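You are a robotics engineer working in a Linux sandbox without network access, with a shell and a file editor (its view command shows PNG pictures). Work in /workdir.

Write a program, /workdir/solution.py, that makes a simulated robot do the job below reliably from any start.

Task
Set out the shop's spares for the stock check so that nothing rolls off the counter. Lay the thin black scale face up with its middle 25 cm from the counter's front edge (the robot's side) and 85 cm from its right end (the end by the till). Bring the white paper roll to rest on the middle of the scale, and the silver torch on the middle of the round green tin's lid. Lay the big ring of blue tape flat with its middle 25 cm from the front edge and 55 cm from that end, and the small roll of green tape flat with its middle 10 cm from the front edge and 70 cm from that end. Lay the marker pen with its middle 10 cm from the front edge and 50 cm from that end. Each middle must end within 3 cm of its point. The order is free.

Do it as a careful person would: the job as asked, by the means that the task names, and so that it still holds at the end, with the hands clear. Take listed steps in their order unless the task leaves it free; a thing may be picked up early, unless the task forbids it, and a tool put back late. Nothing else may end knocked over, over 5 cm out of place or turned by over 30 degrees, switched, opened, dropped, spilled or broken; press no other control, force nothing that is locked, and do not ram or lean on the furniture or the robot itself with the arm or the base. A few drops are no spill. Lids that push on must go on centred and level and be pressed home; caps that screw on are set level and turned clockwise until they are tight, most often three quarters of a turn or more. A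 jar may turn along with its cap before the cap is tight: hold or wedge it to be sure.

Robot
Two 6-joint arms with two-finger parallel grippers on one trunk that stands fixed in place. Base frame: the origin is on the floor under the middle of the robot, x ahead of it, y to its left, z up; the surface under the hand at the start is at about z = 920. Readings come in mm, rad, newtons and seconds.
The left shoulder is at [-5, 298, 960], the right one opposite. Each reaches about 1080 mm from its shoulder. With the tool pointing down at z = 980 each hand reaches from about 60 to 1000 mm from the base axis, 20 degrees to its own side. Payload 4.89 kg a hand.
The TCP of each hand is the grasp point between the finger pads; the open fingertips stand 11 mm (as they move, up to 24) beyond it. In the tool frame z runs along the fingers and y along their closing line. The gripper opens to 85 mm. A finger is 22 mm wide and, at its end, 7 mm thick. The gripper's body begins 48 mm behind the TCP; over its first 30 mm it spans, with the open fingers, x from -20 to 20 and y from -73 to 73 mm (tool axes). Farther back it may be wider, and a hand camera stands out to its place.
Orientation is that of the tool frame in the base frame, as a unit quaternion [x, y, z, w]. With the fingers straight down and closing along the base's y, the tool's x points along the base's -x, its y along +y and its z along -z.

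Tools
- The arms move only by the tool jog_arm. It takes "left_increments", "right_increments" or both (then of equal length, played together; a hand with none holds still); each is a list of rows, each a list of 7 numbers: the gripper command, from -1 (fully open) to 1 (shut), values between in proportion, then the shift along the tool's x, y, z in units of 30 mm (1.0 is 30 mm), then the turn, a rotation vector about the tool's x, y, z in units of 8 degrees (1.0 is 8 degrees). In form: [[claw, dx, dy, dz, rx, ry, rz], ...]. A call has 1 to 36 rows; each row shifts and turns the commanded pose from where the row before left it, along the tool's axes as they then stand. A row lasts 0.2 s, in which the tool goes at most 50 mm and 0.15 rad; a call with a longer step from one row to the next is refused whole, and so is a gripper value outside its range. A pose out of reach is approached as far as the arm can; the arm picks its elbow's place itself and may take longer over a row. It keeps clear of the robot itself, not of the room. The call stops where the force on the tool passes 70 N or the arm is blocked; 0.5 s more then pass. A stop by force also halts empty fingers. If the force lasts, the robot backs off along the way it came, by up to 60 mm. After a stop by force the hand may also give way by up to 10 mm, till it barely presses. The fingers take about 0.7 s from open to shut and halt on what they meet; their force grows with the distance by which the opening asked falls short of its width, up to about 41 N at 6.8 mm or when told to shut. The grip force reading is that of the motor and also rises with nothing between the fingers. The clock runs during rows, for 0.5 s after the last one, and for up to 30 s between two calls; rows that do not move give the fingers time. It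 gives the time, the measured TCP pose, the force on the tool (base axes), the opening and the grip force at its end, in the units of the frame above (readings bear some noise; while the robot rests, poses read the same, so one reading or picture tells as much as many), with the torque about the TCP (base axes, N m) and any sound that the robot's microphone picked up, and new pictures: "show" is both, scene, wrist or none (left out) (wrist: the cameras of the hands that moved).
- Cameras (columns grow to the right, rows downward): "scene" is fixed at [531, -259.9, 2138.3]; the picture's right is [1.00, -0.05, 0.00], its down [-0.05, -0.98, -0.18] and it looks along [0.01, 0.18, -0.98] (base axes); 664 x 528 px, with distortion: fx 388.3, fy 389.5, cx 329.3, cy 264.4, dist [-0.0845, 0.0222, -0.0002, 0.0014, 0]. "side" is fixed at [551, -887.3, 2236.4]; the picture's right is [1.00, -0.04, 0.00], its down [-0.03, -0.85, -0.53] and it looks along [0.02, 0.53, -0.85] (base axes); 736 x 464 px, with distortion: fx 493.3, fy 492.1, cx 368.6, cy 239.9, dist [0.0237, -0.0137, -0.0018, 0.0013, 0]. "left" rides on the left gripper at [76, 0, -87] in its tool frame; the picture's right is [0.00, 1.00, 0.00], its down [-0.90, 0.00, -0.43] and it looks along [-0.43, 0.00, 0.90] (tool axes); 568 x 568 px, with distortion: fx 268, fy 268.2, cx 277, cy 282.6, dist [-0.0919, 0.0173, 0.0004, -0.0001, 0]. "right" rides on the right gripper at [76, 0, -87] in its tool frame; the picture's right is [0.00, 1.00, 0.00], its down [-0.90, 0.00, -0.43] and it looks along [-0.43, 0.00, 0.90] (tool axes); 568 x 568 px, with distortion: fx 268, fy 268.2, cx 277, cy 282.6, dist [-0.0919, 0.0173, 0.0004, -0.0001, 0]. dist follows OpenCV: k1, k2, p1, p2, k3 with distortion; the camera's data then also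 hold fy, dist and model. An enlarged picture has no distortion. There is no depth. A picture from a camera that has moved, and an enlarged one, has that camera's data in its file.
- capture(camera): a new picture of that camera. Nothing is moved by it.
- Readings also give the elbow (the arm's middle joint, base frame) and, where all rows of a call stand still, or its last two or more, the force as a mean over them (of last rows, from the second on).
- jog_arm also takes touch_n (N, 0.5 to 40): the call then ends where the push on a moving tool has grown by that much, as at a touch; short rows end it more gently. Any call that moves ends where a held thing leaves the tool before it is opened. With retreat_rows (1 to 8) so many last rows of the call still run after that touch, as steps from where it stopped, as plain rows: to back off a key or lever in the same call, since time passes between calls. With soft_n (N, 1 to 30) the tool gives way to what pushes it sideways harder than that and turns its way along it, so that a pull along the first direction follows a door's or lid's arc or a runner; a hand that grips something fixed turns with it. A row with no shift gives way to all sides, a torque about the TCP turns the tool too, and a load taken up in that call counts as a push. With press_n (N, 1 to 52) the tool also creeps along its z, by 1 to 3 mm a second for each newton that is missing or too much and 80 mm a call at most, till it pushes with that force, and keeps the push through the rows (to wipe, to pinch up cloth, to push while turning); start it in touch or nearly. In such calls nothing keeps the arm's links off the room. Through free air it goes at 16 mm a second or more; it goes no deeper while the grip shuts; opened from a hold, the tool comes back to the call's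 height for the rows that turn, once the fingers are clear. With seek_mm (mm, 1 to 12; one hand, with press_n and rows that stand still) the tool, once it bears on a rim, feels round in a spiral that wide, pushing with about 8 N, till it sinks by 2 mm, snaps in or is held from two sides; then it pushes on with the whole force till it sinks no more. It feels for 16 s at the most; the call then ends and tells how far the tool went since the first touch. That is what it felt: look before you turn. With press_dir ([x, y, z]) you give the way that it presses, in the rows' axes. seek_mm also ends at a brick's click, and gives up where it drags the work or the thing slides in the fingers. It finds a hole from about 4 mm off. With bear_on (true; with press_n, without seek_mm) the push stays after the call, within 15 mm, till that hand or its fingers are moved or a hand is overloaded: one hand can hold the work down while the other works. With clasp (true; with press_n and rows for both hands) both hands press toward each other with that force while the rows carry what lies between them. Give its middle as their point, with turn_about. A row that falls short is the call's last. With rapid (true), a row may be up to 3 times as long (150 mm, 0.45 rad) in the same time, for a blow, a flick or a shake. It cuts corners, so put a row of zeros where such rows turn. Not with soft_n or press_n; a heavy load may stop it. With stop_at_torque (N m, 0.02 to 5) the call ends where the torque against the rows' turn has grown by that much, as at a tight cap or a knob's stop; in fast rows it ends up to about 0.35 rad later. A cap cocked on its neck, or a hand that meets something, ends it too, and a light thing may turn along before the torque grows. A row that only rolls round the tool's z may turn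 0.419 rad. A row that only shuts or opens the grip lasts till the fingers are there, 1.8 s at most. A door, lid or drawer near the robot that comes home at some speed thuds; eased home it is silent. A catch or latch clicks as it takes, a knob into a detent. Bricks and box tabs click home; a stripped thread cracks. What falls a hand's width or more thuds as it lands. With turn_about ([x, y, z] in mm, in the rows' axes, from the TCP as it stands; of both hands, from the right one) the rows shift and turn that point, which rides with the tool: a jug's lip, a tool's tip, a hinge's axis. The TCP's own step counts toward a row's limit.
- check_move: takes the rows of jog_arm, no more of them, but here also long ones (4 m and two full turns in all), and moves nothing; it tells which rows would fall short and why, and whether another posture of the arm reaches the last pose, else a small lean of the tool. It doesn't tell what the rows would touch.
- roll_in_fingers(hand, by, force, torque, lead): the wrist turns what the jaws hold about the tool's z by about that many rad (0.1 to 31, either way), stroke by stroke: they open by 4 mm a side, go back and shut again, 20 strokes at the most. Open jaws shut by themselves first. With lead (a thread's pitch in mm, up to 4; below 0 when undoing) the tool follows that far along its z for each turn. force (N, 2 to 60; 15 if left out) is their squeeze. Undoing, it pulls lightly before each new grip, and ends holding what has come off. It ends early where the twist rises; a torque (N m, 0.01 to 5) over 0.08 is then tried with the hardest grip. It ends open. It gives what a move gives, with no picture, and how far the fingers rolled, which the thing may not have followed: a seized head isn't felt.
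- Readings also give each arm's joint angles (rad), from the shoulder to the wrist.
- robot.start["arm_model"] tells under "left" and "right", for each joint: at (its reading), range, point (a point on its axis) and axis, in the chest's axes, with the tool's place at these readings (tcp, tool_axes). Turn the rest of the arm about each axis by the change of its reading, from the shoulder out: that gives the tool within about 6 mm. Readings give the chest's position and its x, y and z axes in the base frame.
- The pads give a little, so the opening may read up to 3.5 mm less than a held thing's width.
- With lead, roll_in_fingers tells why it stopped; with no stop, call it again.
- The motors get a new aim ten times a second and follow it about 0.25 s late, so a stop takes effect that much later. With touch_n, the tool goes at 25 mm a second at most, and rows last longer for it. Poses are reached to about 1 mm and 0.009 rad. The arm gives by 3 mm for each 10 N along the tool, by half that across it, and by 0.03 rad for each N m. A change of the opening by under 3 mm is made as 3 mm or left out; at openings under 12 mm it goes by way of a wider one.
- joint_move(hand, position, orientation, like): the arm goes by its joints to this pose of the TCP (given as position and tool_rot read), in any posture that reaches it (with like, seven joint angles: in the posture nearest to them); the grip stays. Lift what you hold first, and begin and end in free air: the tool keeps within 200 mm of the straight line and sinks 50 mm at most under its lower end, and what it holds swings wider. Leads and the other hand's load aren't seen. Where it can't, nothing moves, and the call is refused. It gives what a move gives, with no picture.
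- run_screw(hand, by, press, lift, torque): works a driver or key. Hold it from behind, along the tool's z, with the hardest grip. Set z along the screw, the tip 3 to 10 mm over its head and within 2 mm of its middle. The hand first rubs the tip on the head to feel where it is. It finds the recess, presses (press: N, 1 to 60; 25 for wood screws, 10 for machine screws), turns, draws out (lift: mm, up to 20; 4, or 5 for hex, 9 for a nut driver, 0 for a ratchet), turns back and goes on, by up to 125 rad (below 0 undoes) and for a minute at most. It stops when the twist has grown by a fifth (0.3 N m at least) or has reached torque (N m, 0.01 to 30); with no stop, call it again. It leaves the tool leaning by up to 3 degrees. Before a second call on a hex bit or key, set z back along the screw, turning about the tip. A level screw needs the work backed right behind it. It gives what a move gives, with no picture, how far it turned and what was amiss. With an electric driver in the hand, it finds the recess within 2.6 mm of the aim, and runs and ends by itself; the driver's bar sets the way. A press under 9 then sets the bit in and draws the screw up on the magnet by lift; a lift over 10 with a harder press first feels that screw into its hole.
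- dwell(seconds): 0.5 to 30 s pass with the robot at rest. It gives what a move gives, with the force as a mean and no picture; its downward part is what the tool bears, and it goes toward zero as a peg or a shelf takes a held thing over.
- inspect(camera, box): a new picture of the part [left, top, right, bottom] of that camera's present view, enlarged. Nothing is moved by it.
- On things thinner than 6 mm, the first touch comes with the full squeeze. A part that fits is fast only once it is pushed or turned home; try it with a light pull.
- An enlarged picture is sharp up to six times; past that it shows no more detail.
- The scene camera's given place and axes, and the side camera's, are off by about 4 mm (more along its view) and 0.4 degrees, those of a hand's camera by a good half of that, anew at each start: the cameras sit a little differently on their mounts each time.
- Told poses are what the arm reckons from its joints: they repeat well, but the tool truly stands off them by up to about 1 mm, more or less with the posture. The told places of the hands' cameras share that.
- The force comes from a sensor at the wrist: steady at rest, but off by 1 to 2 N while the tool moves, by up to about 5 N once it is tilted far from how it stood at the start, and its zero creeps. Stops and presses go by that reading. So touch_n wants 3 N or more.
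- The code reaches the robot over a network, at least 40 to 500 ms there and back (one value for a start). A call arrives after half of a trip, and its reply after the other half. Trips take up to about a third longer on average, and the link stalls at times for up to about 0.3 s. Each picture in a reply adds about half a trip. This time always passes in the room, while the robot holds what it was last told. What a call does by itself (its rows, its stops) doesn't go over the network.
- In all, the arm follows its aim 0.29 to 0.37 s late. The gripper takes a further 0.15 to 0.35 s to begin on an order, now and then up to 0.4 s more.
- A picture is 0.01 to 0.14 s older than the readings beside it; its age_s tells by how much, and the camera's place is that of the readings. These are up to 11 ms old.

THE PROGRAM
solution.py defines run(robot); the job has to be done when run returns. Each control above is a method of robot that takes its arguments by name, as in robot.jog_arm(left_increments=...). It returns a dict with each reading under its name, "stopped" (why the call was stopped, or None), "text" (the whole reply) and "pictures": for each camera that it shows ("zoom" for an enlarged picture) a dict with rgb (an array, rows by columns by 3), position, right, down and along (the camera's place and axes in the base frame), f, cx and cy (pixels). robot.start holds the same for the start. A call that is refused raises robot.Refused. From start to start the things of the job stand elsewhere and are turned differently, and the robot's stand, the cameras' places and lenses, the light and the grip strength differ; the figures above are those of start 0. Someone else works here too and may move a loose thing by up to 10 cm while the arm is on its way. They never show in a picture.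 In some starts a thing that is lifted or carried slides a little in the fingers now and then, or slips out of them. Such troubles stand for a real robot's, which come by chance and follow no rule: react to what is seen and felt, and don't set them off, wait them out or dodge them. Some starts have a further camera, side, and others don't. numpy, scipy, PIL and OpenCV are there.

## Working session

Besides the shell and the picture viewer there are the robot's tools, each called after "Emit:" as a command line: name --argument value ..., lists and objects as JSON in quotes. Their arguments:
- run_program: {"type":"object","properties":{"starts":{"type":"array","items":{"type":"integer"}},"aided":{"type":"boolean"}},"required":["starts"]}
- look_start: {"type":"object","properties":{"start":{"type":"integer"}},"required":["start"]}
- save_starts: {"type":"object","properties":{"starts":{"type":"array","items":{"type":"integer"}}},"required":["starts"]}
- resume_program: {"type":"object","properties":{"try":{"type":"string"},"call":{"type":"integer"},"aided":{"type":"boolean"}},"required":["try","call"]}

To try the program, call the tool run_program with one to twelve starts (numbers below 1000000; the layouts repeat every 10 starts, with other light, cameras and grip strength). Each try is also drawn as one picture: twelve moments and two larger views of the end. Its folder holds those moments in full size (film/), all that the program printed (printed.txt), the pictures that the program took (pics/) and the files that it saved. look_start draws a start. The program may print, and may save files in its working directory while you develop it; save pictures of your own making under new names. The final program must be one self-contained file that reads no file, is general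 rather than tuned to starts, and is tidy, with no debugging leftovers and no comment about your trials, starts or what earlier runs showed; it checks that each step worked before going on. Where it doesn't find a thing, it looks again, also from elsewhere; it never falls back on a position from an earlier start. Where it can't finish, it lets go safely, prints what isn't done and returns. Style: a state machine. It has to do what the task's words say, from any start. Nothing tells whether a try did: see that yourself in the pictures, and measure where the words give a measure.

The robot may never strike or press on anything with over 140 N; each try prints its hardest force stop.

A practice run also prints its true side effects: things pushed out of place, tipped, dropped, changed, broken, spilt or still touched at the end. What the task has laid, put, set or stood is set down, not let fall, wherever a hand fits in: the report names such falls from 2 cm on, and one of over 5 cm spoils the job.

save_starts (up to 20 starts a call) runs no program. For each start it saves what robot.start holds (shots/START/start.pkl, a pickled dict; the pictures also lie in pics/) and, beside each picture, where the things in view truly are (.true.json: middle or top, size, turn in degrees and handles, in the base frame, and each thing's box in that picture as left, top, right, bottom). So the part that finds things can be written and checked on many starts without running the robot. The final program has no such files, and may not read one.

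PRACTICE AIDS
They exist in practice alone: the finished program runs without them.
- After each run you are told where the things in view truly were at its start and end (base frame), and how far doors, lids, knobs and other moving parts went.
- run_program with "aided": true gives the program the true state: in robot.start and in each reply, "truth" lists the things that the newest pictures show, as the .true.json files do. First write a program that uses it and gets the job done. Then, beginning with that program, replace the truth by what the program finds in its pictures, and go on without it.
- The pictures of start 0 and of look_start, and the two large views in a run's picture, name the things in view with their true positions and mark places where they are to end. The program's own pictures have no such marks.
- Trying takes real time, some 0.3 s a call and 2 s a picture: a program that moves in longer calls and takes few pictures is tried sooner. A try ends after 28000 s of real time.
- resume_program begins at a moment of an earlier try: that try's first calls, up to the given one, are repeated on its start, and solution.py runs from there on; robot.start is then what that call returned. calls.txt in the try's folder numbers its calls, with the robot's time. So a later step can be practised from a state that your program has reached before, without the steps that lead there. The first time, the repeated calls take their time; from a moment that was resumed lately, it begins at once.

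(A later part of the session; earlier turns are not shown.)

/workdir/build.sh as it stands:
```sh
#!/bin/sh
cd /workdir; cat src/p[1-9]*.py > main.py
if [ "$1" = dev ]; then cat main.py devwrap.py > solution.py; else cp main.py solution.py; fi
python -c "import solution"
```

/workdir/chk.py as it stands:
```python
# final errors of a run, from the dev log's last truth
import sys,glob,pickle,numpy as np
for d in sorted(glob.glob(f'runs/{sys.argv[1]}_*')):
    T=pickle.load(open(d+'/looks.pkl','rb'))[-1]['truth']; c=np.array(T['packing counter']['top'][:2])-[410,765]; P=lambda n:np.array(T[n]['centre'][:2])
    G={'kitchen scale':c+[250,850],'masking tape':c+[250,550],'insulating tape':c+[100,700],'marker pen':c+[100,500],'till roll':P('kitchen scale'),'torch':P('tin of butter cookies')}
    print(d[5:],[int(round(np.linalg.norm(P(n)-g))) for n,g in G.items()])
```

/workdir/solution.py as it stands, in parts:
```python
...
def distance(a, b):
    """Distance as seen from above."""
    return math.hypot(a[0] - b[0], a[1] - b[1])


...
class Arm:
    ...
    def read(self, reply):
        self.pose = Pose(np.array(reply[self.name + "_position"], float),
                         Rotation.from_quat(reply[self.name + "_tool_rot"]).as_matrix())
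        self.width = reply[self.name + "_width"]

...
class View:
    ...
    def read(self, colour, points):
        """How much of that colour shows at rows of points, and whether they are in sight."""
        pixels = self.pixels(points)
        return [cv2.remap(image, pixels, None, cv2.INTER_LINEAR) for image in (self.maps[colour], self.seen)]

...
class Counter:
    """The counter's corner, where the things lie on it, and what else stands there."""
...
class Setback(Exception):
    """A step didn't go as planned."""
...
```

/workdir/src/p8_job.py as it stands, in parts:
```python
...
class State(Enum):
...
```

Emit:
run_program --starts '[70,84,41,61]' --aided true

```text
start 70: the program ran to its end; ended at 430 s after 277 calls; force stops 0; side effects: none; picture: runs/015_start70/film.png
truly, at the start (base frame, mm): kitchen scale middle [596.0, 65.0, 929.0], turned -90.0 degrees; packing counter top [840.0, 25.0, 920.0], turned -90.0 degrees; till roll middle [781.0, -73.0, 953.0], turned 145.0 degrees; torch middle [473.0, 270.0, 942.0], turned -90.0 degrees; tin of butter cookies middle [718.0, 376.0, 959.0], turned -41.0 degrees; masking tape middle [643.0, -385.0, 932.0], turned -121.0 degrees; insulating tape middle [525.0, -130.0, 929.0], turned 166.0 degrees; marker pen middle [681.0, -556.0, 929.0], turned -90.0 degrees; kitchen scale tare button middle [510.0, 10.0, 939.0], slid to -0.0 (shut 0.0, open 2.0); mug middle [830.0, -338.0, 967.0], turned -90.0 degrees; cleaning drawer middle [542.0, -420.0, 828.0], slid to 0.0 (shut 0.0, open 250.0); stationery drawer middle [542.0, 35.0, 828.0], slid to 0.0 (shut 0.0, open 250.0)
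truly, at the end (base frame, mm): kitchen scale middle [681.0, 113.0, 929.0], turned -90.0 degrees; packing counter top [840.0, 25.0, 920.0], turned -90.0 degrees; till roll middle [677.0, 116.0, 971.0], turned 145.0 degrees; torch middle [720.0, 374.0, 1020.0], turned -90.0 degrees; tin of butter cookies middle [718.0, 376.0, 959.0], turned -41.0 degrees; masking tape middle [681.0, -188.0, 932.0], turned -121.0 degrees; insulating tape middle [533.0, -36.0, 929.0], turned 166.0 degrees; marker pen middle [530.0, -239.0, 928.0], turned -91.0 degrees
truly, parts that move: kitchen scale tare button slides from 0 (shut) to 2 (open) mm: -0 at the start, -0 to -0 on the way, -0 at the end; cleaning drawer slides from 0 (shut) to 250 (open) mm: 0 at the start, 0 to 0 on the way, 0 at the end; stationery drawer slides from 0 (shut) to 250 (open) mm: 0 at the start, 0 to 0 on the way, 0 at the end; spares drawer slides from 0 (shut) to 250 (open) mm: 0 at the start, 0 to 0 on the way, 0 at the end; stapler arm turns from 0 (shut) to 9 (open) degrees: -0 at the start, -0 to -0 on the way, -0 at the end
CARRY: the torch has slid in the fingers
CARRY: the paper roll has slid in the fingers
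CARRY: stopped in row 8 (right hand): the held thing left the tool; the commanded pose is now the measured one
Done: all six things were seen on their points.
steps {'torch': 2, 'scale': 2, 'paper roll': 2, 'green tape': 1, 'blue tape': 1, 'marker pen': 2} t 428.7

start 84: the program ran to its end; ended at 512 s after 256 calls; force stops 0; side effects: none; picture: runs/015_start84/film.png
truly, at the start (base frame, mm): kitchen scale middle [806.0, 46.0, 929.0], turned -90.0 degrees; packing counter top [890.0, -75.0, 920.0], turned -90.0 degrees; till roll middle [756.0, -261.0, 953.0], turned 134.0 degrees; torch middle [606.0, 345.0, 942.0], turned -90.0 degrees; tin of butter cookies middle [776.0, 386.0, 959.0], turned 63.0 degrees; masking tape middle [696.0, -430.0, 932.0], turned -95.0 degrees; insulating tape middle [573.0, -293.0, 929.0], turned -70.0 degrees; marker pen middle [781.0, -579.0, 929.0], turned -90.0 degrees; kitchen scale tare button middle [720.0, -9.0, 939.0], slid to -0.0 (shut 0.0, open 2.0)
truly, at the end (base frame, mm): kitchen scale middle [737.0, 13.0, 929.0], turned -89.0 degrees; packing counter top [890.0, -75.0, 920.0], turned -90.0 degrees; till roll middle [740.0, 13.0, 971.0], turned 134.0 degrees; torch middle [780.0, 387.0, 1020.0], turned -149.0 degrees; tin of butter cookies middle [776.0, 386.0, 959.0], turned 63.0 degrees; masking tape middle [733.0, -289.0, 932.0], turned -94.0 degrees; insulating tape middle [583.0, -139.0, 929.0], turned -71.0 degrees; marker pen middle [581.0, -340.0, 929.0], turned -90.0 degrees
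truly, parts that move: kitchen scale tare button slides from 0 (shut) to 2 (open) mm: -0 at the start, -0 to -0 on the way, -0 at the end; cleaning drawer slides from 0 (shut) to 250 (open) mm: 0 at the start, 0 to 0 on the way, 0 at the end; spares drawer slides from 0 (shut) to 250 (open) mm: 0 at the start, 0 to 0 on the way, 0 at the end; stationery drawer slides from 0 (shut) to 250 (open) mm: 0 at the start, 0 to 0 on the way, 0 at the end; stapler arm turns from 0 (shut) to 9 (open) degrees: -0 at the start, -0 to -0 on the way, -0 at the end
CARRY: the torch has slid in the fingers
CARRY: the paper roll has slid in the fingers
Done: all six things were seen on their points.
steps {'torch': 2, 'scale': 2, 'paper roll': 2, 'green tape': 1, 'blue tape': 1, 'marker pen': 1} t 509.4

start 41: the program ran to its end; ended at 481 s after 257 calls; force stops 0; side effects: none; picture: runs/015_start41/film.png
truly, at the start (base frame, mm): kitchen scale middle [588.0, -46.0, 929.0], turned -90.0 degrees; packing counter top [840.0, -25.0, 920.0], turned -90.0 degrees; till roll middle [664.0, -234.0, 953.0], turned 106.0 degrees; torch middle [484.0, 173.0, 942.0], turned -90.0 degrees; tin of butter cookies middle [760.0, 607.0, 959.0], turned 101.0 degrees; masking tape middle [569.0, -444.0, 932.0], turned 6.0 degrees; insulating tape middle [546.0, -273.0, 929.0], turned -9.0 degrees; marker pen middle [507.0, -698.0, 929.0], turned -90.0 degrees; kitchen scale tare button middle [502.0, -101.0, 939.0], slid to -0.0 (shut 0.0, open 2.0); stationery drawer middle [542.0, -15.0, 828.0], slid to 0.0 (shut 0.0, open 250.0); cleaning drawer middle [542.0, -470.0, 828.0], slid to 0.0 (shut 0.0, open 250.0)
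truly, at the end (base frame, mm): kitchen scale middle [679.0, 60.0, 929.0], turned -90.0 degrees; packing counter top [840.0, -25.0, 920.0], turned -90.0 degrees; till roll middle [677.0, 63.0, 971.0], turned 106.0 degrees; torch middle [759.0, 607.0, 1020.0], turned -91.0 degrees; tin of butter cookies middle [760.0, 607.0, 959.0], turned 101.0 degrees; masking tape middle [680.0, -240.0, 932.0], turned 5.0 degrees; insulating tape middle [532.0, -88.0, 929.0], turned -9.0 degrees; marker pen middle [530.0, -290.0, 929.0], turned -90.0 degrees
truly, parts that move: kitchen scale tare button slides from 0 (shut) to 2 (open) mm: -0 at the start, -0 to -0 on the way, -0 at the end; stationery drawer slides from 0 (shut) to 250 (open) mm: 0 at the start, 0 to 0 on the way, 0 at the end; cleaning drawer slides from 0 (shut) to 250 (open) mm: 0 at the start, 0 to 0 on the way, 0 at the end; spares drawer slides from 0 (shut) to 250 (open) mm: 0 at the start, 0 to 0 on the way, 0 at the end; stapler arm turns from 0 (shut) to 9 (open) degrees: -0 at the start, -0 to -0 on the way, -0 at the end
CARRY: the torch has slid in the fingers
CARRY: the paper roll has slid in the fingers
Done: all six things were seen on their points.
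steps {'torch': 2, 'scale': 2, 'paper roll': 2, 'green tape': 1, 'blue tape': 1, 'marker pen': 1} t 479.9

start 61: the program ran to its end; ended at 631 s after 323 calls; force stops 0; side effects: none; picture: runs/015_start61/film.png
truly, at the start (base frame, mm): kitchen scale middle [588.0, -46.0, 929.0], turned -90.0 degrees; packing counter top [840.0, -25.0, 920.0], turned -90.0 degrees; till roll middle [664.0, -234.0, 953.0], turned 106.0 degrees; torch middle [484.0, 173.0, 942.0], turned -90.0 degrees; tin of butter cookies middle [760.0, 607.0, 959.0], turned 101.0 degrees; masking tape middle [569.0, -444.0, 932.0], turned 6.0 degrees; insulating tape middle [546.0, -273.0, 929.0], turned -9.0 degrees; marker pen middle [507.0, -698.0, 929.0], turned -90.0 degrees; kitchen scale tare button middle [502.0, -101.0, 939.0], slid to -0.0 (shut 0.0, open 2.0); cleaning drawer middle [542.0, -470.0, 828.0], slid to 0.0 (shut 0.0, open 250.0); mug middle [830.0, -388.0, 967.0], turned -90.0 degrees
truly, at the end (base frame, mm): kitchen scale middle [681.0, 69.0, 929.0], turned -90.0 degrees; packing counter top [840.0, -25.0, 920.0], turned -90.0 degrees; till roll middle [674.0, 71.0, 971.0], turned 106.0 degrees; torch middle [761.0, 610.0, 1020.0], turned -90.0 degrees; tin of butter cookies middle [760.0, 607.0, 959.0], turned 101.0 degrees; masking tape middle [682.0, -232.0, 932.0], turned 6.0 degrees; insulating tape middle [532.0, -83.0, 929.0], turned -16.0 degrees; marker pen middle [531.0, -282.0, 929.0], turned -91.0 degrees
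truly, parts that move: kitchen scale tare button slides from 0 (shut) to 2 (open) mm: -0 at the start, -0 to -0 on the way, -0 at the end; cleaning drawer slides from 0 (shut) to 250 (open) mm: 0 at the start, 0 to 0 on the way, 0 at the end; stationery drawer slides from 0 (shut) to 250 (open) mm: 0 at the start, 0 to 0 on the way, 0 at the end; spares drawer slides from 0 (shut) to 250 (open) mm: 0 at the start, 0 to 0 on the way, 0 at the end; stapler arm turns from 0 (shut) to 9 (open) degrees: -0 at the start, -0 to -0 on the way, -0 at the end
APPROACH: the torch is not where it was
CARRY: the torch has slid in the fingers
CARRY: the torch has slid in the fingers
CARRY: the paper roll has slid in the fingers
CARRY: stopped in row 9 (right hand): the held thing left the tool; the commanded pose is now the measured one
Done: all six things were seen on their points.
steps {'torch': 4, 'scale': 2, 'paper roll': 2, 'green tape': 2, 'blue tape': 1, 'marker pen': 1} t 630.8
```

```bash
cd /workdir; python chk.py 015; python slide.py '015*'; n=$(grep -n "^GRASP torch" runs/015_start61/log.txt | head -1 | cut -d: -f1); sed -n "$n,+110p" runs/015_start61/log.txt | grep -v "score" | cut -c1-190
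```

```text
015_start41 [1, 0, 3, 0, 4, 1]
015_start61 [9, 8, 7, 8, 7, 3]
015_start70 [3, 2, 5, 1, 5, 3]
015_start84 [8, 3, 3, 1, 3, 4]
015_start41 torch: dz 17 tilt 0 w 29.7->28.0 dt 27.4 z 964
015_start61 torch: dz 18 tilt 2 w 29.7->28.1 dt 5.9 z 1056; torch: dz 18 tilt 1 w 29.7->27.5 dt 23.8 z 964; green tape: dz 20 tilt 0 w 62.1->16.7 dt 2.8 z 963 OUT
015_start70 marker pen: dz 17 tilt 36 w 16.8->0.0 dt 2.3 z 963 OUT; marker pen: dz -0 tilt 39 w 16.8->16.8 dt 4.2 z 962
015_start84 
GRASP torch
    #35 t=71.2 left rows=3 touch=None at=[493.3, 232.8, 1000.2] w=56.4 F=[0.2, -0.1, 0.6] 
    #36 t=74.4 left rows=12 touch=4.0 at=[493.4, 232.7, 946.5] w=56.4 F=[-0.1, -0.4, 0.6] 
    #39 look 8 ['scene', 'left', 'right']
    #40 t=77.3 left rows=3 touch=None at=[493.5, 232.7, 946.8] w=29.7 F=[-0.1, -0.6, 1.2] 
CARRY torch
    #41 t=83.2 left rows=25 touch=None at=[615.6, 534.8, 1056.1] w=29.7 F=[0.4, 0.0, -2.4] 
        ~ torch [494.0, 234.0, 942.0] -> [616.0, 536.0, 1052.0] yaw -88.0 tilt 0
  !! Setback('the torch has slid in the fingers')
RECOVER torch
CARRY torch
    #42 t=101.1 left rows=23 touch=10.0 at=[495.0, 231.6, 963.9] w=29.7 F=[-0.1, 0.4, -2.2] 
        ~ torch [616.0, 536.0, 1052.0] -> [496.0, 233.0, 959.0] yaw -88.0 tilt 0
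SET_DOWN torch
    #43 t=102.2 left rows=2 touch=None at=[493.3, 233.0, 964.3] w=29.7 F=[0.5, 0.0, -1.9] 
        ~ torch [496.0, 233.0, 959.0] -> [494.0, 234.0, 960.0] yaw -89.0 tilt 0
    #44 t=105.6 left rows=22 touch=3.0 at=[493.0, 233.2, 947.4] w=29.7 F=[-0.1, 0.2, -1.6] stopped in row 14 (left hand): the force on the tool changed by as much as was asked; the comma
        ~ torch [494.0, 234.0, 960.0] -> [494.0, 235.0, 943.0] yaw -89.0 tilt 1
    #45 t=107.1 left rows=3 touch=None at=[493.0, 233.3, 947.1] w=34.8 F=[-0.1, -0.3, -0.2] 
    #46 t=108.8 left rows=3 touch=None at=[493.0, 233.3, 947.2] w=55.9 F=[-0.1, -0.1, 0.2] 
    #47 t=110.9 left rows=7 touch=None at=[492.9, 233.5, 1017.3] w=55.9 F=[-0.3, -0.4, 0.2] 
    #48 t=112.8 left rows=6 touch=None at=[494.2, 233.2, 1112.4] w=55.9 F=[-0.3, 0.0, -0.4] 
    #49 look 9 ['left']
SURVEY 
    #50 t=117.1 left rows=16 touch=None at=[531.2, 367.4, 1379.4] w=55.9 F=[-0.4, -0.3, 0.5] 
    #53 look 10 ['scene', 'left', 'right']
CHOOSE 
  step torch left [756.25 604.24   4.73] None lean 0.00
APPROACH torch
    #54 t=122.7 left rows=3 touch=None at=[531.2, 367.2, 1379.4] w=55.9 F=[-0.1, -0.2, 0.6] 
    #55 t=126.6 left rows=16 touch=None at=[491.0, 233.6, 1113.2] w=55.9 F=[0.2, 0.3, 0.4] 
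    #58 look 11 ['scene', 'left', 'right']
    #59 t=129.7 left rows=6 touch=None at=[492.1, 233.7, 1016.5] w=55.9 F=[0.0, 0.3, 0.4] 
    #62 look 12 ['scene', 'left', 'right']
GRASP torch
    #63 t=132.3 left rows=3 touch=None at=[491.9, 234.5, 999.8] w=55.9 F=[0.0, -0.1, 0.4] 
    #64 t=135.4 left rows=12 touch=4.0 at=[491.7, 233.0, 945.5] w=55.9 F=[0.2, -0.3, 0.6] 
    #67 look 13 ['scene', 'left', 'right']
    #68 t=138.3 left rows=3 touch=None at=[491.7, 233.1, 945.8] w=29.7 F=[0.4, -0.3, 1.6] 
        ~ torch [494.0, 235.0, 942.0] -> [492.0, 235.0, 942.0] yaw -89.0 tilt 0
CARRY torch
    #69 t=144.2 left rows=25 touch=None at=[613.8, 536.0, 1055.5] w=28.1 F=[-0.4, -0.3, -2.6] 
        ~ torch [492.0, 235.0, 942.0] -> [615.0, 518.0, 1034.0] yaw -90.0 tilt 2
  !! Setback('the torch has slid in the fingers')
RECOVER torch
CARRY torch
    #70 t=162.1 left rows=22 touch=10.0 at=[493.9, 233.2, 963.5] w=27.5 F=[-0.3, 0.7, -0.2] 
        ~ torch [615.0, 518.0, 1034.0] -> [495.0, 215.0, 942.0] yaw -89.0 tilt 1
SET_DOWN torch
    #71 t=163.2 left rows=2 touch=None at=[492.1, 233.3, 963.4] w=27.5 F=[0.9, 0.4, 0.6] 
        ~ torch [495.0, 215.0, 942.0] -> [493.0, 215.0, 942.0] yaw -89.0 tilt 1
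    #72 t=164.4 left rows=21 touch=3.0 at=[492.1, 233.3, 963.4] w=27.5 F=[0.4, -0.1, 0.9] stopped in row 3 (left hand): the force on the tool changed by as much as was asked; the comman
    #73 t=165.7 left rows=21 touch=6.0 at=[492.1, 233.3, 963.4] w=27.5 F=[0.1, -0.1, 1.0] stopped in row 4 (left hand): the force on the tool changed by as much as was asked; the comman
    #74 t=167.4 left rows=3 touch=None at=[492.1, 233.3, 963.4] w=32.7 F=[0.1, -0.1, 0.1] 
    #75 t=169.3 left rows=3 touch=None at=[492.1, 233.3, 963.4] w=55.9 F=[-0.2, 0.2, 0.0] 
    #76 t=171.4 left rows=7 touch=None at=[491.5, 233.4, 1033.2] w=55.9 F=[0.2, -0.1, -0.3] 
    #77 t=173.1 left rows=5 touch=None at=[491.7, 234.6, 1112.7] w=55.9 F=[0.6, -0.2, 0.0] 
    #78 look 14 ['left']
SURVEY 
    #79 t=177.3 left rows=16 touch=None at=[530.5, 366.7, 1380.7] w=55.9 F=[0.6, -0.4, 0.6] 
    #82 look 15 ['scene', 'left', 'right']
CHOOSE 
  step torch left [755.92 604.55   4.72] None lean 0.00
APPROACH torch
    #83 t=184.3 left rows=3 touch=None at=[530.5, 366.7, 1380.7] w=55.9 F=[0.3, -0.4, 0.4] 
    #84 t=188.2 left rows=16 touch=None at=[489.1, 215.9, 1112.6] w=55.9 F=[-0.6, 0.0, 0.6] 
    #87 look 16 ['scene', 'left', 'right']
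    #88 t=191.7 left rows=6 touch=None at=[490.6, 214.5, 1016.6] w=55.9 F=[0.0, 0.2, 0.5] 
    #91 look 17 ['scene', 'left', 'right']
GRASP torch
    #92 t=194.2 left rows=3 touch=None at=[491.1, 213.1, 1000.1] w=55.9 F=[-0.3, 0.3, 0.4] 
    #93 t=197.3 left rows=12 touch=4.0 at=[491.7, 215.3, 946.4] w=55.9 F=[-0.4, -0.1, 0.7] 
    #96 look 18 ['scene', 'left', 'right']
    #97 t=200.1 left rows=3 touch=None at=[491.8, 215.3, 946.5] w=29.7 F=[0.2, 0.3, 0.9] 
CARRY torch
    #98 t=206.1 left rows=25 touch=None at=[617.8, 532.1, 1056.4] w=29.7 F=[-0.2, 0.4, -2.7] 
        ~ torch [492.0, 215.0, 942.0] -> [618.0, 532.0, 1052.0] yaw -90.0 tilt 1
    #99 t=208.8 left rows=10 touch=None at=[755.6, 604.2, 1055.3] w=29.7 F=[-0.5, 0.4, -2.1] 
        ~ torch [618.0, 532.0, 1052.0] -> [756.0, 604.0, 1051.0] yaw -90.0 tilt 1
AIM torch
    #102 look 19 ['scene', 'left', 'right']
SET_DOWN torch
    #103 t=210.7 left rows=2 touch=None at=[759.8, 610.1, 1056.0] w=29.7 F=[-0.5, 0.0, -2.5] 
```

```bash
cd /workdir; ./build.sh; rm -rf src_v3; cp -r src src_v3; python - <<'EOF'
import ast,re,collections
s=open('solution.py').read(); t=ast.parse(s)
words=collections.Counter(re.findall(r'[A-Za-z_]\w*',s))
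defs=set()
for n in ast.walk(t):
    if isinstance(n,(ast.FunctionDef,ast.ClassDef)): defs.add(n.name)
    if isinstance(n,ast.Name) and isinstance(n.ctx,ast.Store): defs.add(n.id)
    if isinstance(n,ast.Attribute) and isinstance(n.ctx,ast.Store): defs.add(n.attr)
    if isinstance(n,ast.alias): defs.add(n.asname or n.name)
print('once:',[d for d in defs if words[d]<2])
for f in ast.walk(t):
    if isinstance(f,ast.FunctionDef):
        st={n.id for n in ast.walk(f) if isinstance(n,ast.Name) and isinstance(n.ctx,ast.Store)}|{a.arg for a in f.args.args}
        ld={n.id for n in ast.walk(f) if isinstance(n,ast.Name) and isinstance(n.ctx,ast.Load)}
        u=st-ld-{'_','self'}
        if u: print(f.name,u)
print(len(s.split('\n')),max(map(len,s.split('\n'))))
EOF
grep -n -i -E "truth|open\(|pickle|start [0-9]|trial|debug" solution.py; sed -n '/^class Job/,/getting about/p' solution.py
```

```text
once: ['set_down', 'recover', 'find_counter', 'grasp', 'approach']
mark_points {'eye'}
1370 120
class Job:
    """The state machine: each state is the method of that name, which returns the next state."""
    ORDER = (TORCH, SCALE, ROLL, GREEN_TAPE, BLUE_TAPE, MARKER)
    MOST_STEPS = {thing: 14 if thing is SCALE else 8 for thing in ORDER}
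    MOST_SETBACKS, MOST_ALARMS = 30, 3
    FIRST_LOOK = np.array([480.0, -790.0, 0.0])     # ahead and to the right: the corner is sought from there
    OVERVIEW = tool_axes(0.0, 0.26)

    def __init__(self, robot):
        self.robot, self.body = robot, Body(robot)
        self.counter = Counter(self.FIRST_LOOK)
        self.planner = Planner(self.counter, self.body.arms)
        self.steps, self.alarms, self.setbacks = Tally(), Tally(), 0
        self.step = self.origin = self.gripped = self.overview = None

    def run(self):
        state = State.FIND_COUNTER
        try:
            while state is not State.FINISH:
                state = self.advance(state)
        finally:
            self.finish()

    def advance(self, state):
        try:
            return getattr(self, state.name.lower())()
        except (Setback, self.robot.Refused) as trouble:
            print(f"{state.name}: {trouble}")
            self.setbacks += 1
            return State.RECOVER if self.setbacks < self.MOST_SETBACKS else State.FINISH

    # ---- finding things

    def find_counter(self):
        """Find the front edge and the right end from above, then measure the corner from close by."""
        body, counter = self.body, self.counter
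        for shift in ((0, 0), (-100, -150), (100, -250)):
            self.stand_over(*shift)
            views = body.look(("left", "right"), counter.corner)
            corner = find_corner(views)
            if corner is None:
                continue
            self.travel(body.right, Pose(at_height(out_of_frame([90, 170], corner), TOP + 300), tool_axes(0.0)))
            corner = find_corner(views[:1] + body.look(["right"], corner))
            if corner is not None:
                counter.corner = corner
                return State.SURVEY
        print("The counter's edges were not found.")
        return State.FINISH

    def survey(self):
        """Find every thing from above, and map what else stands on the counter."""
        counter = self.counter
        counter.settle()
        self.stand_over(0, 0)
        self.overview = self.body.look(Body.CAMERAS, counter.corner)
        for thing in THINGS:
            if not counter.locate(thing, self.overview):
                counter.sightings.pop(thing, None)
        counter.map_clutter(self.overview)
        return State.SEARCH if counter.missing() else State.CHOOSE

    def search(self):
        """Look from other places for what the survey didn't find."""
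        counter = self.counter
        for shift, doubt in (((130, 170), 0.0), ((130, -170), 0.0), ((-30, 0), 0.12)):
            if counter.missing():
                self.stand_over(*shift, height=390)
                views = self.body.look(("left", "right"), counter.corner)
                for thing in counter.missing():
                    counter.locate(thing, views, doubt=doubt)
        self.stand_over(0, 0)
        counter.map_clutter(self.overview)
        return State.CHOOSE

    def choose(self):
        self.counter.settle()
        movable = [thing for thing in self.ORDER if self.steps[thing] < self.MOST_STEPS[thing]]
        self.step = self.planner.next_step([thing for thing in movable if thing not in self.counter.settled])
        if self.step is None or self.step.thing not in movable:
            return State.FINISH
        self.steps[self.step.thing] += 1
        return State.APPROACH

    # ---- handling things

    def approach(self):
        """Come down to the thing in two stages, and measure it anew at each."""
        thing, arm, opening, hold, _, way = self.step
        counter = self.counter
        self.body.set_fingers(arm, opening)
        self.hover(thing, counter.sightings[thing].lay(hold).axes)
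        self.measure(thing, self.watch())
        if counter.placed(thing) and thing not in counter.settled:
            return State.SURVEY
        above = hold.backed(ABOVE) if way is None else hold.shifted(ABOVE * UP - STANDOFF * way)
        self.travel(arm, counter.sightings[thing].lay(above))
        self.measure(thing, self.watch())
        return State.GRASP if way is None else State.PUSH

    def push(self):
        """Lower the fingers behind the thing by touch, slide it ahead of them, and look at it."""
        thing, arm, _, hold, target, way = self.step
        body, counter, start = self.body, self.counter, self.counter.sightings[thing]
        ahead = turn(start.spot[2] * UP) @ way
        length = (target.spot - start.spot) @ ahead
        behind = start.lay(hold).shifted(-STANDOFF * ahead)
        body.move(arm, behind.shifted((thing.height + 7) * UP), pace=15.0)
        self.watch()
        if body.feel(arm, behind, 4.0):
            raise Setback(f"the fingers met something behind the {thing.name}")
        blocked = body.feel(arm, behind.shifted((STANDOFF + length) * ahead), 20.0)
        pushed = max((arm.pose.at - behind.at) @ ahead - STANDOFF, 0.0)
        counter.sightings[thing] = Sighting(start.spot + pushed * ahead)
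        body.move(arm, arm.pose.shifted(-8 * ahead), pace=4.0)
        if blocked:
            raise Setback(f"the {thing.name} was hard to push")
        body.move(arm, arm.within_reach(arm.pose.shifted(ABOVE * UP)))
        self.hover(thing, behind.axes)
        self.measure(thing, body.look([arm.name], counter.corner))
        return State.SURVEY

    def grasp(self):
        """Lower the fingers round the thing by touch, shut them, and check what they hold by its width."""
        thing, arm, _, hold, *_ = self.step
        body, self.origin = self.body, self.counter.sightings[thing]
        pose = self.origin.lay(hold)
        body.move(arm, pose.backed(min(thing.height + 12, ABOVE - 5)), pace=15.0)
        if body.feel(arm, pose, 4.0):
            raise Setback(f"the fingers met something on their way down to the {thing.name}")
        self.watch()
        body.set_fingers(arm, 0.0)
        if not self.holding():
            raise Setback(f"the fingers shut to {arm.width:.0f} mm, which is not the {thing.name}")
        self.gripped = arm.width
        return State.CARRY

    def carry(self):
        """Carry the thing low to just above its target. One that has slid in the fingers may hang
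        down, so it isn't taken over the edge of a stand."""
        thing, arm, _, hold, target, _ = self.step
        going_back = target is self.origin
        poses = route(arm, target.lay(hold), self.planner.obstacles(arm, [thing]), self.load())
        onto_stand = target.stand is not None and not going_back
        if onto_stand:
            risen = next(n for n, pose in enumerate([arm.pose, *poses]) if pose.at[2] > poses[-1].at[2] - 5)
            self.body.follow(arm, poses[:risen])
            if abs(arm.width - self.gripped) > 1.0:
                raise Setback(f"the {thing.name} has slid in the fingers")
            poses = poses[risen:]
        self.body.follow(arm, poses, **({"touch_n": 10.0} if going_back else {}))
        if not self.holding():
            raise Setback(f"the {thing.name} slipped out of the fingers")
        return State.AIM if onto_stand else State.SET_DOWN

    def aim(self):
        """See that the stand is still under the carried thing, and take its middle anew."""
        counter, arm, target = self.counter, self.step.arm, self.step.target
        views = self.body.look(Body.CAMERAS, counter.corner, self.load().carried(arm.pose))
        if not counter.locate(target.stand, views, counter.NEAR_BY):
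            self.check_unmoved(target.stand, views)
        if target.stand in POINTS and counter.miss(target.stand) > 2 * counter.ON_POINT:
            raise Setback(f"the {target.stand.name} is off its point")
        middle = counter.sightings[target.stand].spot
        self.step = self.step._replace(target=target._replace(spot=at_height(middle, target.spot[2])))
        return State.CARRY if distance(middle, target.spot) > 15 else State.SET_DOWN

    def set_down(self):
        """Lower the thing until it is felt to rest, let go, and look at it."""
        thing, arm, _, hold, target, _ = self.step
        body, pose = self.body, target.lay(hold)
        body.move(arm, pose.shifted(min(arm.pose.at[2] - pose.at[2], CLEARANCE) * UP), pace=8.0)
        landed = body.feel(arm, pose.shifted(-12 * UP), 3.0, pace=1.5)
        if arm.pose.at[2] > pose.at[2] + 6:     # it has slid or tipped in the fingers: seat it flat
            landed = body.feel(arm, pose.shifted(-12 * UP), 6.0, pace=1.5)
        if not self.holding():
            raise Setback(f"the {thing.name} slipped out of the fingers")
        if not landed:
            raise Setback(f"the {thing.name} met nothing to rest on")
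        self.counter.sightings[thing] = target
        self.let_go()
        self.hover(thing, pose.axes)
        self.measure(thing, body.look([arm.name], self.counter.corner))
        return State.SURVEY

    def recover(self):
        """Take a thing that is still held back to where it was, or else get the hand clear."""
        if self.holding() and self.step.target is not self.origin:
            self.step = self.step._replace(target=self.origin)
            return State.CARRY
        self.clear_hand()
        return State.SURVEY if self.overview else State.FIND_COUNTER

    def finish(self):
        try:
            self.clear_hand()
        except (Setback, self.robot.Refused) as trouble:
            print(f"The hand may not be clear: {trouble}")
        undone = [thing for thing in self.ORDER if not self.counter.placed(thing)]
        for thing in undone:
            reason = "is not on its point" if thing in self.counter.sightings else "was not found"
            print(f"Not done: the {thing.name} {reason}.")
        if not undone:
            print("Done: all six things were seen on their points.")

    # ---- getting about
```

```bash
cd /workdir; python - <<'EOF'
def sub(f,a,b):
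    s=open(f).read(); assert s.count(a)==1,(f,a,s.count(a)); open(f,'w').write(s.replace(a,b))
sub('src/p8_job.py',"np.array([480.0, -790.0, 0.0])     # ahead and to the right: the corner is sought from there","np.array([450.0, -800.0, 0.0])     # ahead and to the right: the corner is sought from there")
sub('src/p8_job.py','''self.setbacks = Tally(), Tally(), 0
''','''self.setbacks, self.aims = Tally(), Tally(), 0, 0
''')
sub('src/p8_job.py',"        self.gripped = arm.width\n","        self.gripped, self.aims = arm.width, 0\n")
sub('src/p8_job.py','''        return State.CARRY if distance(middle, target.spot) > 15 else State.SET_DOWN
''','''        if distance(middle, target.spot) <= 15:
            return State.SET_DOWN
        self.aims += 1
        if self.aims > 1:
            raise Setback(f"the {target.stand.name} keeps moving")
        return State.CARRY
''')
EOF
./build.sh; cp solution.py final_a.py; md5sum solution.py
cat > score.py <<'EOF'
# errors from the "truly, at the end" lines pasted or stored with a run
import sys,glob,os
print(os.listdir(sorted(glob.glob('runs/015_*'))[0]))
EOF
python score.py
```

```text
d876b0b97c37223cd23db2a6b603347e  solution.py
['log.txt', 'film', 'calls.txt', 'solution.py', 'printed.txt', 'pics', 'looks.pkl', 'film.png']
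```

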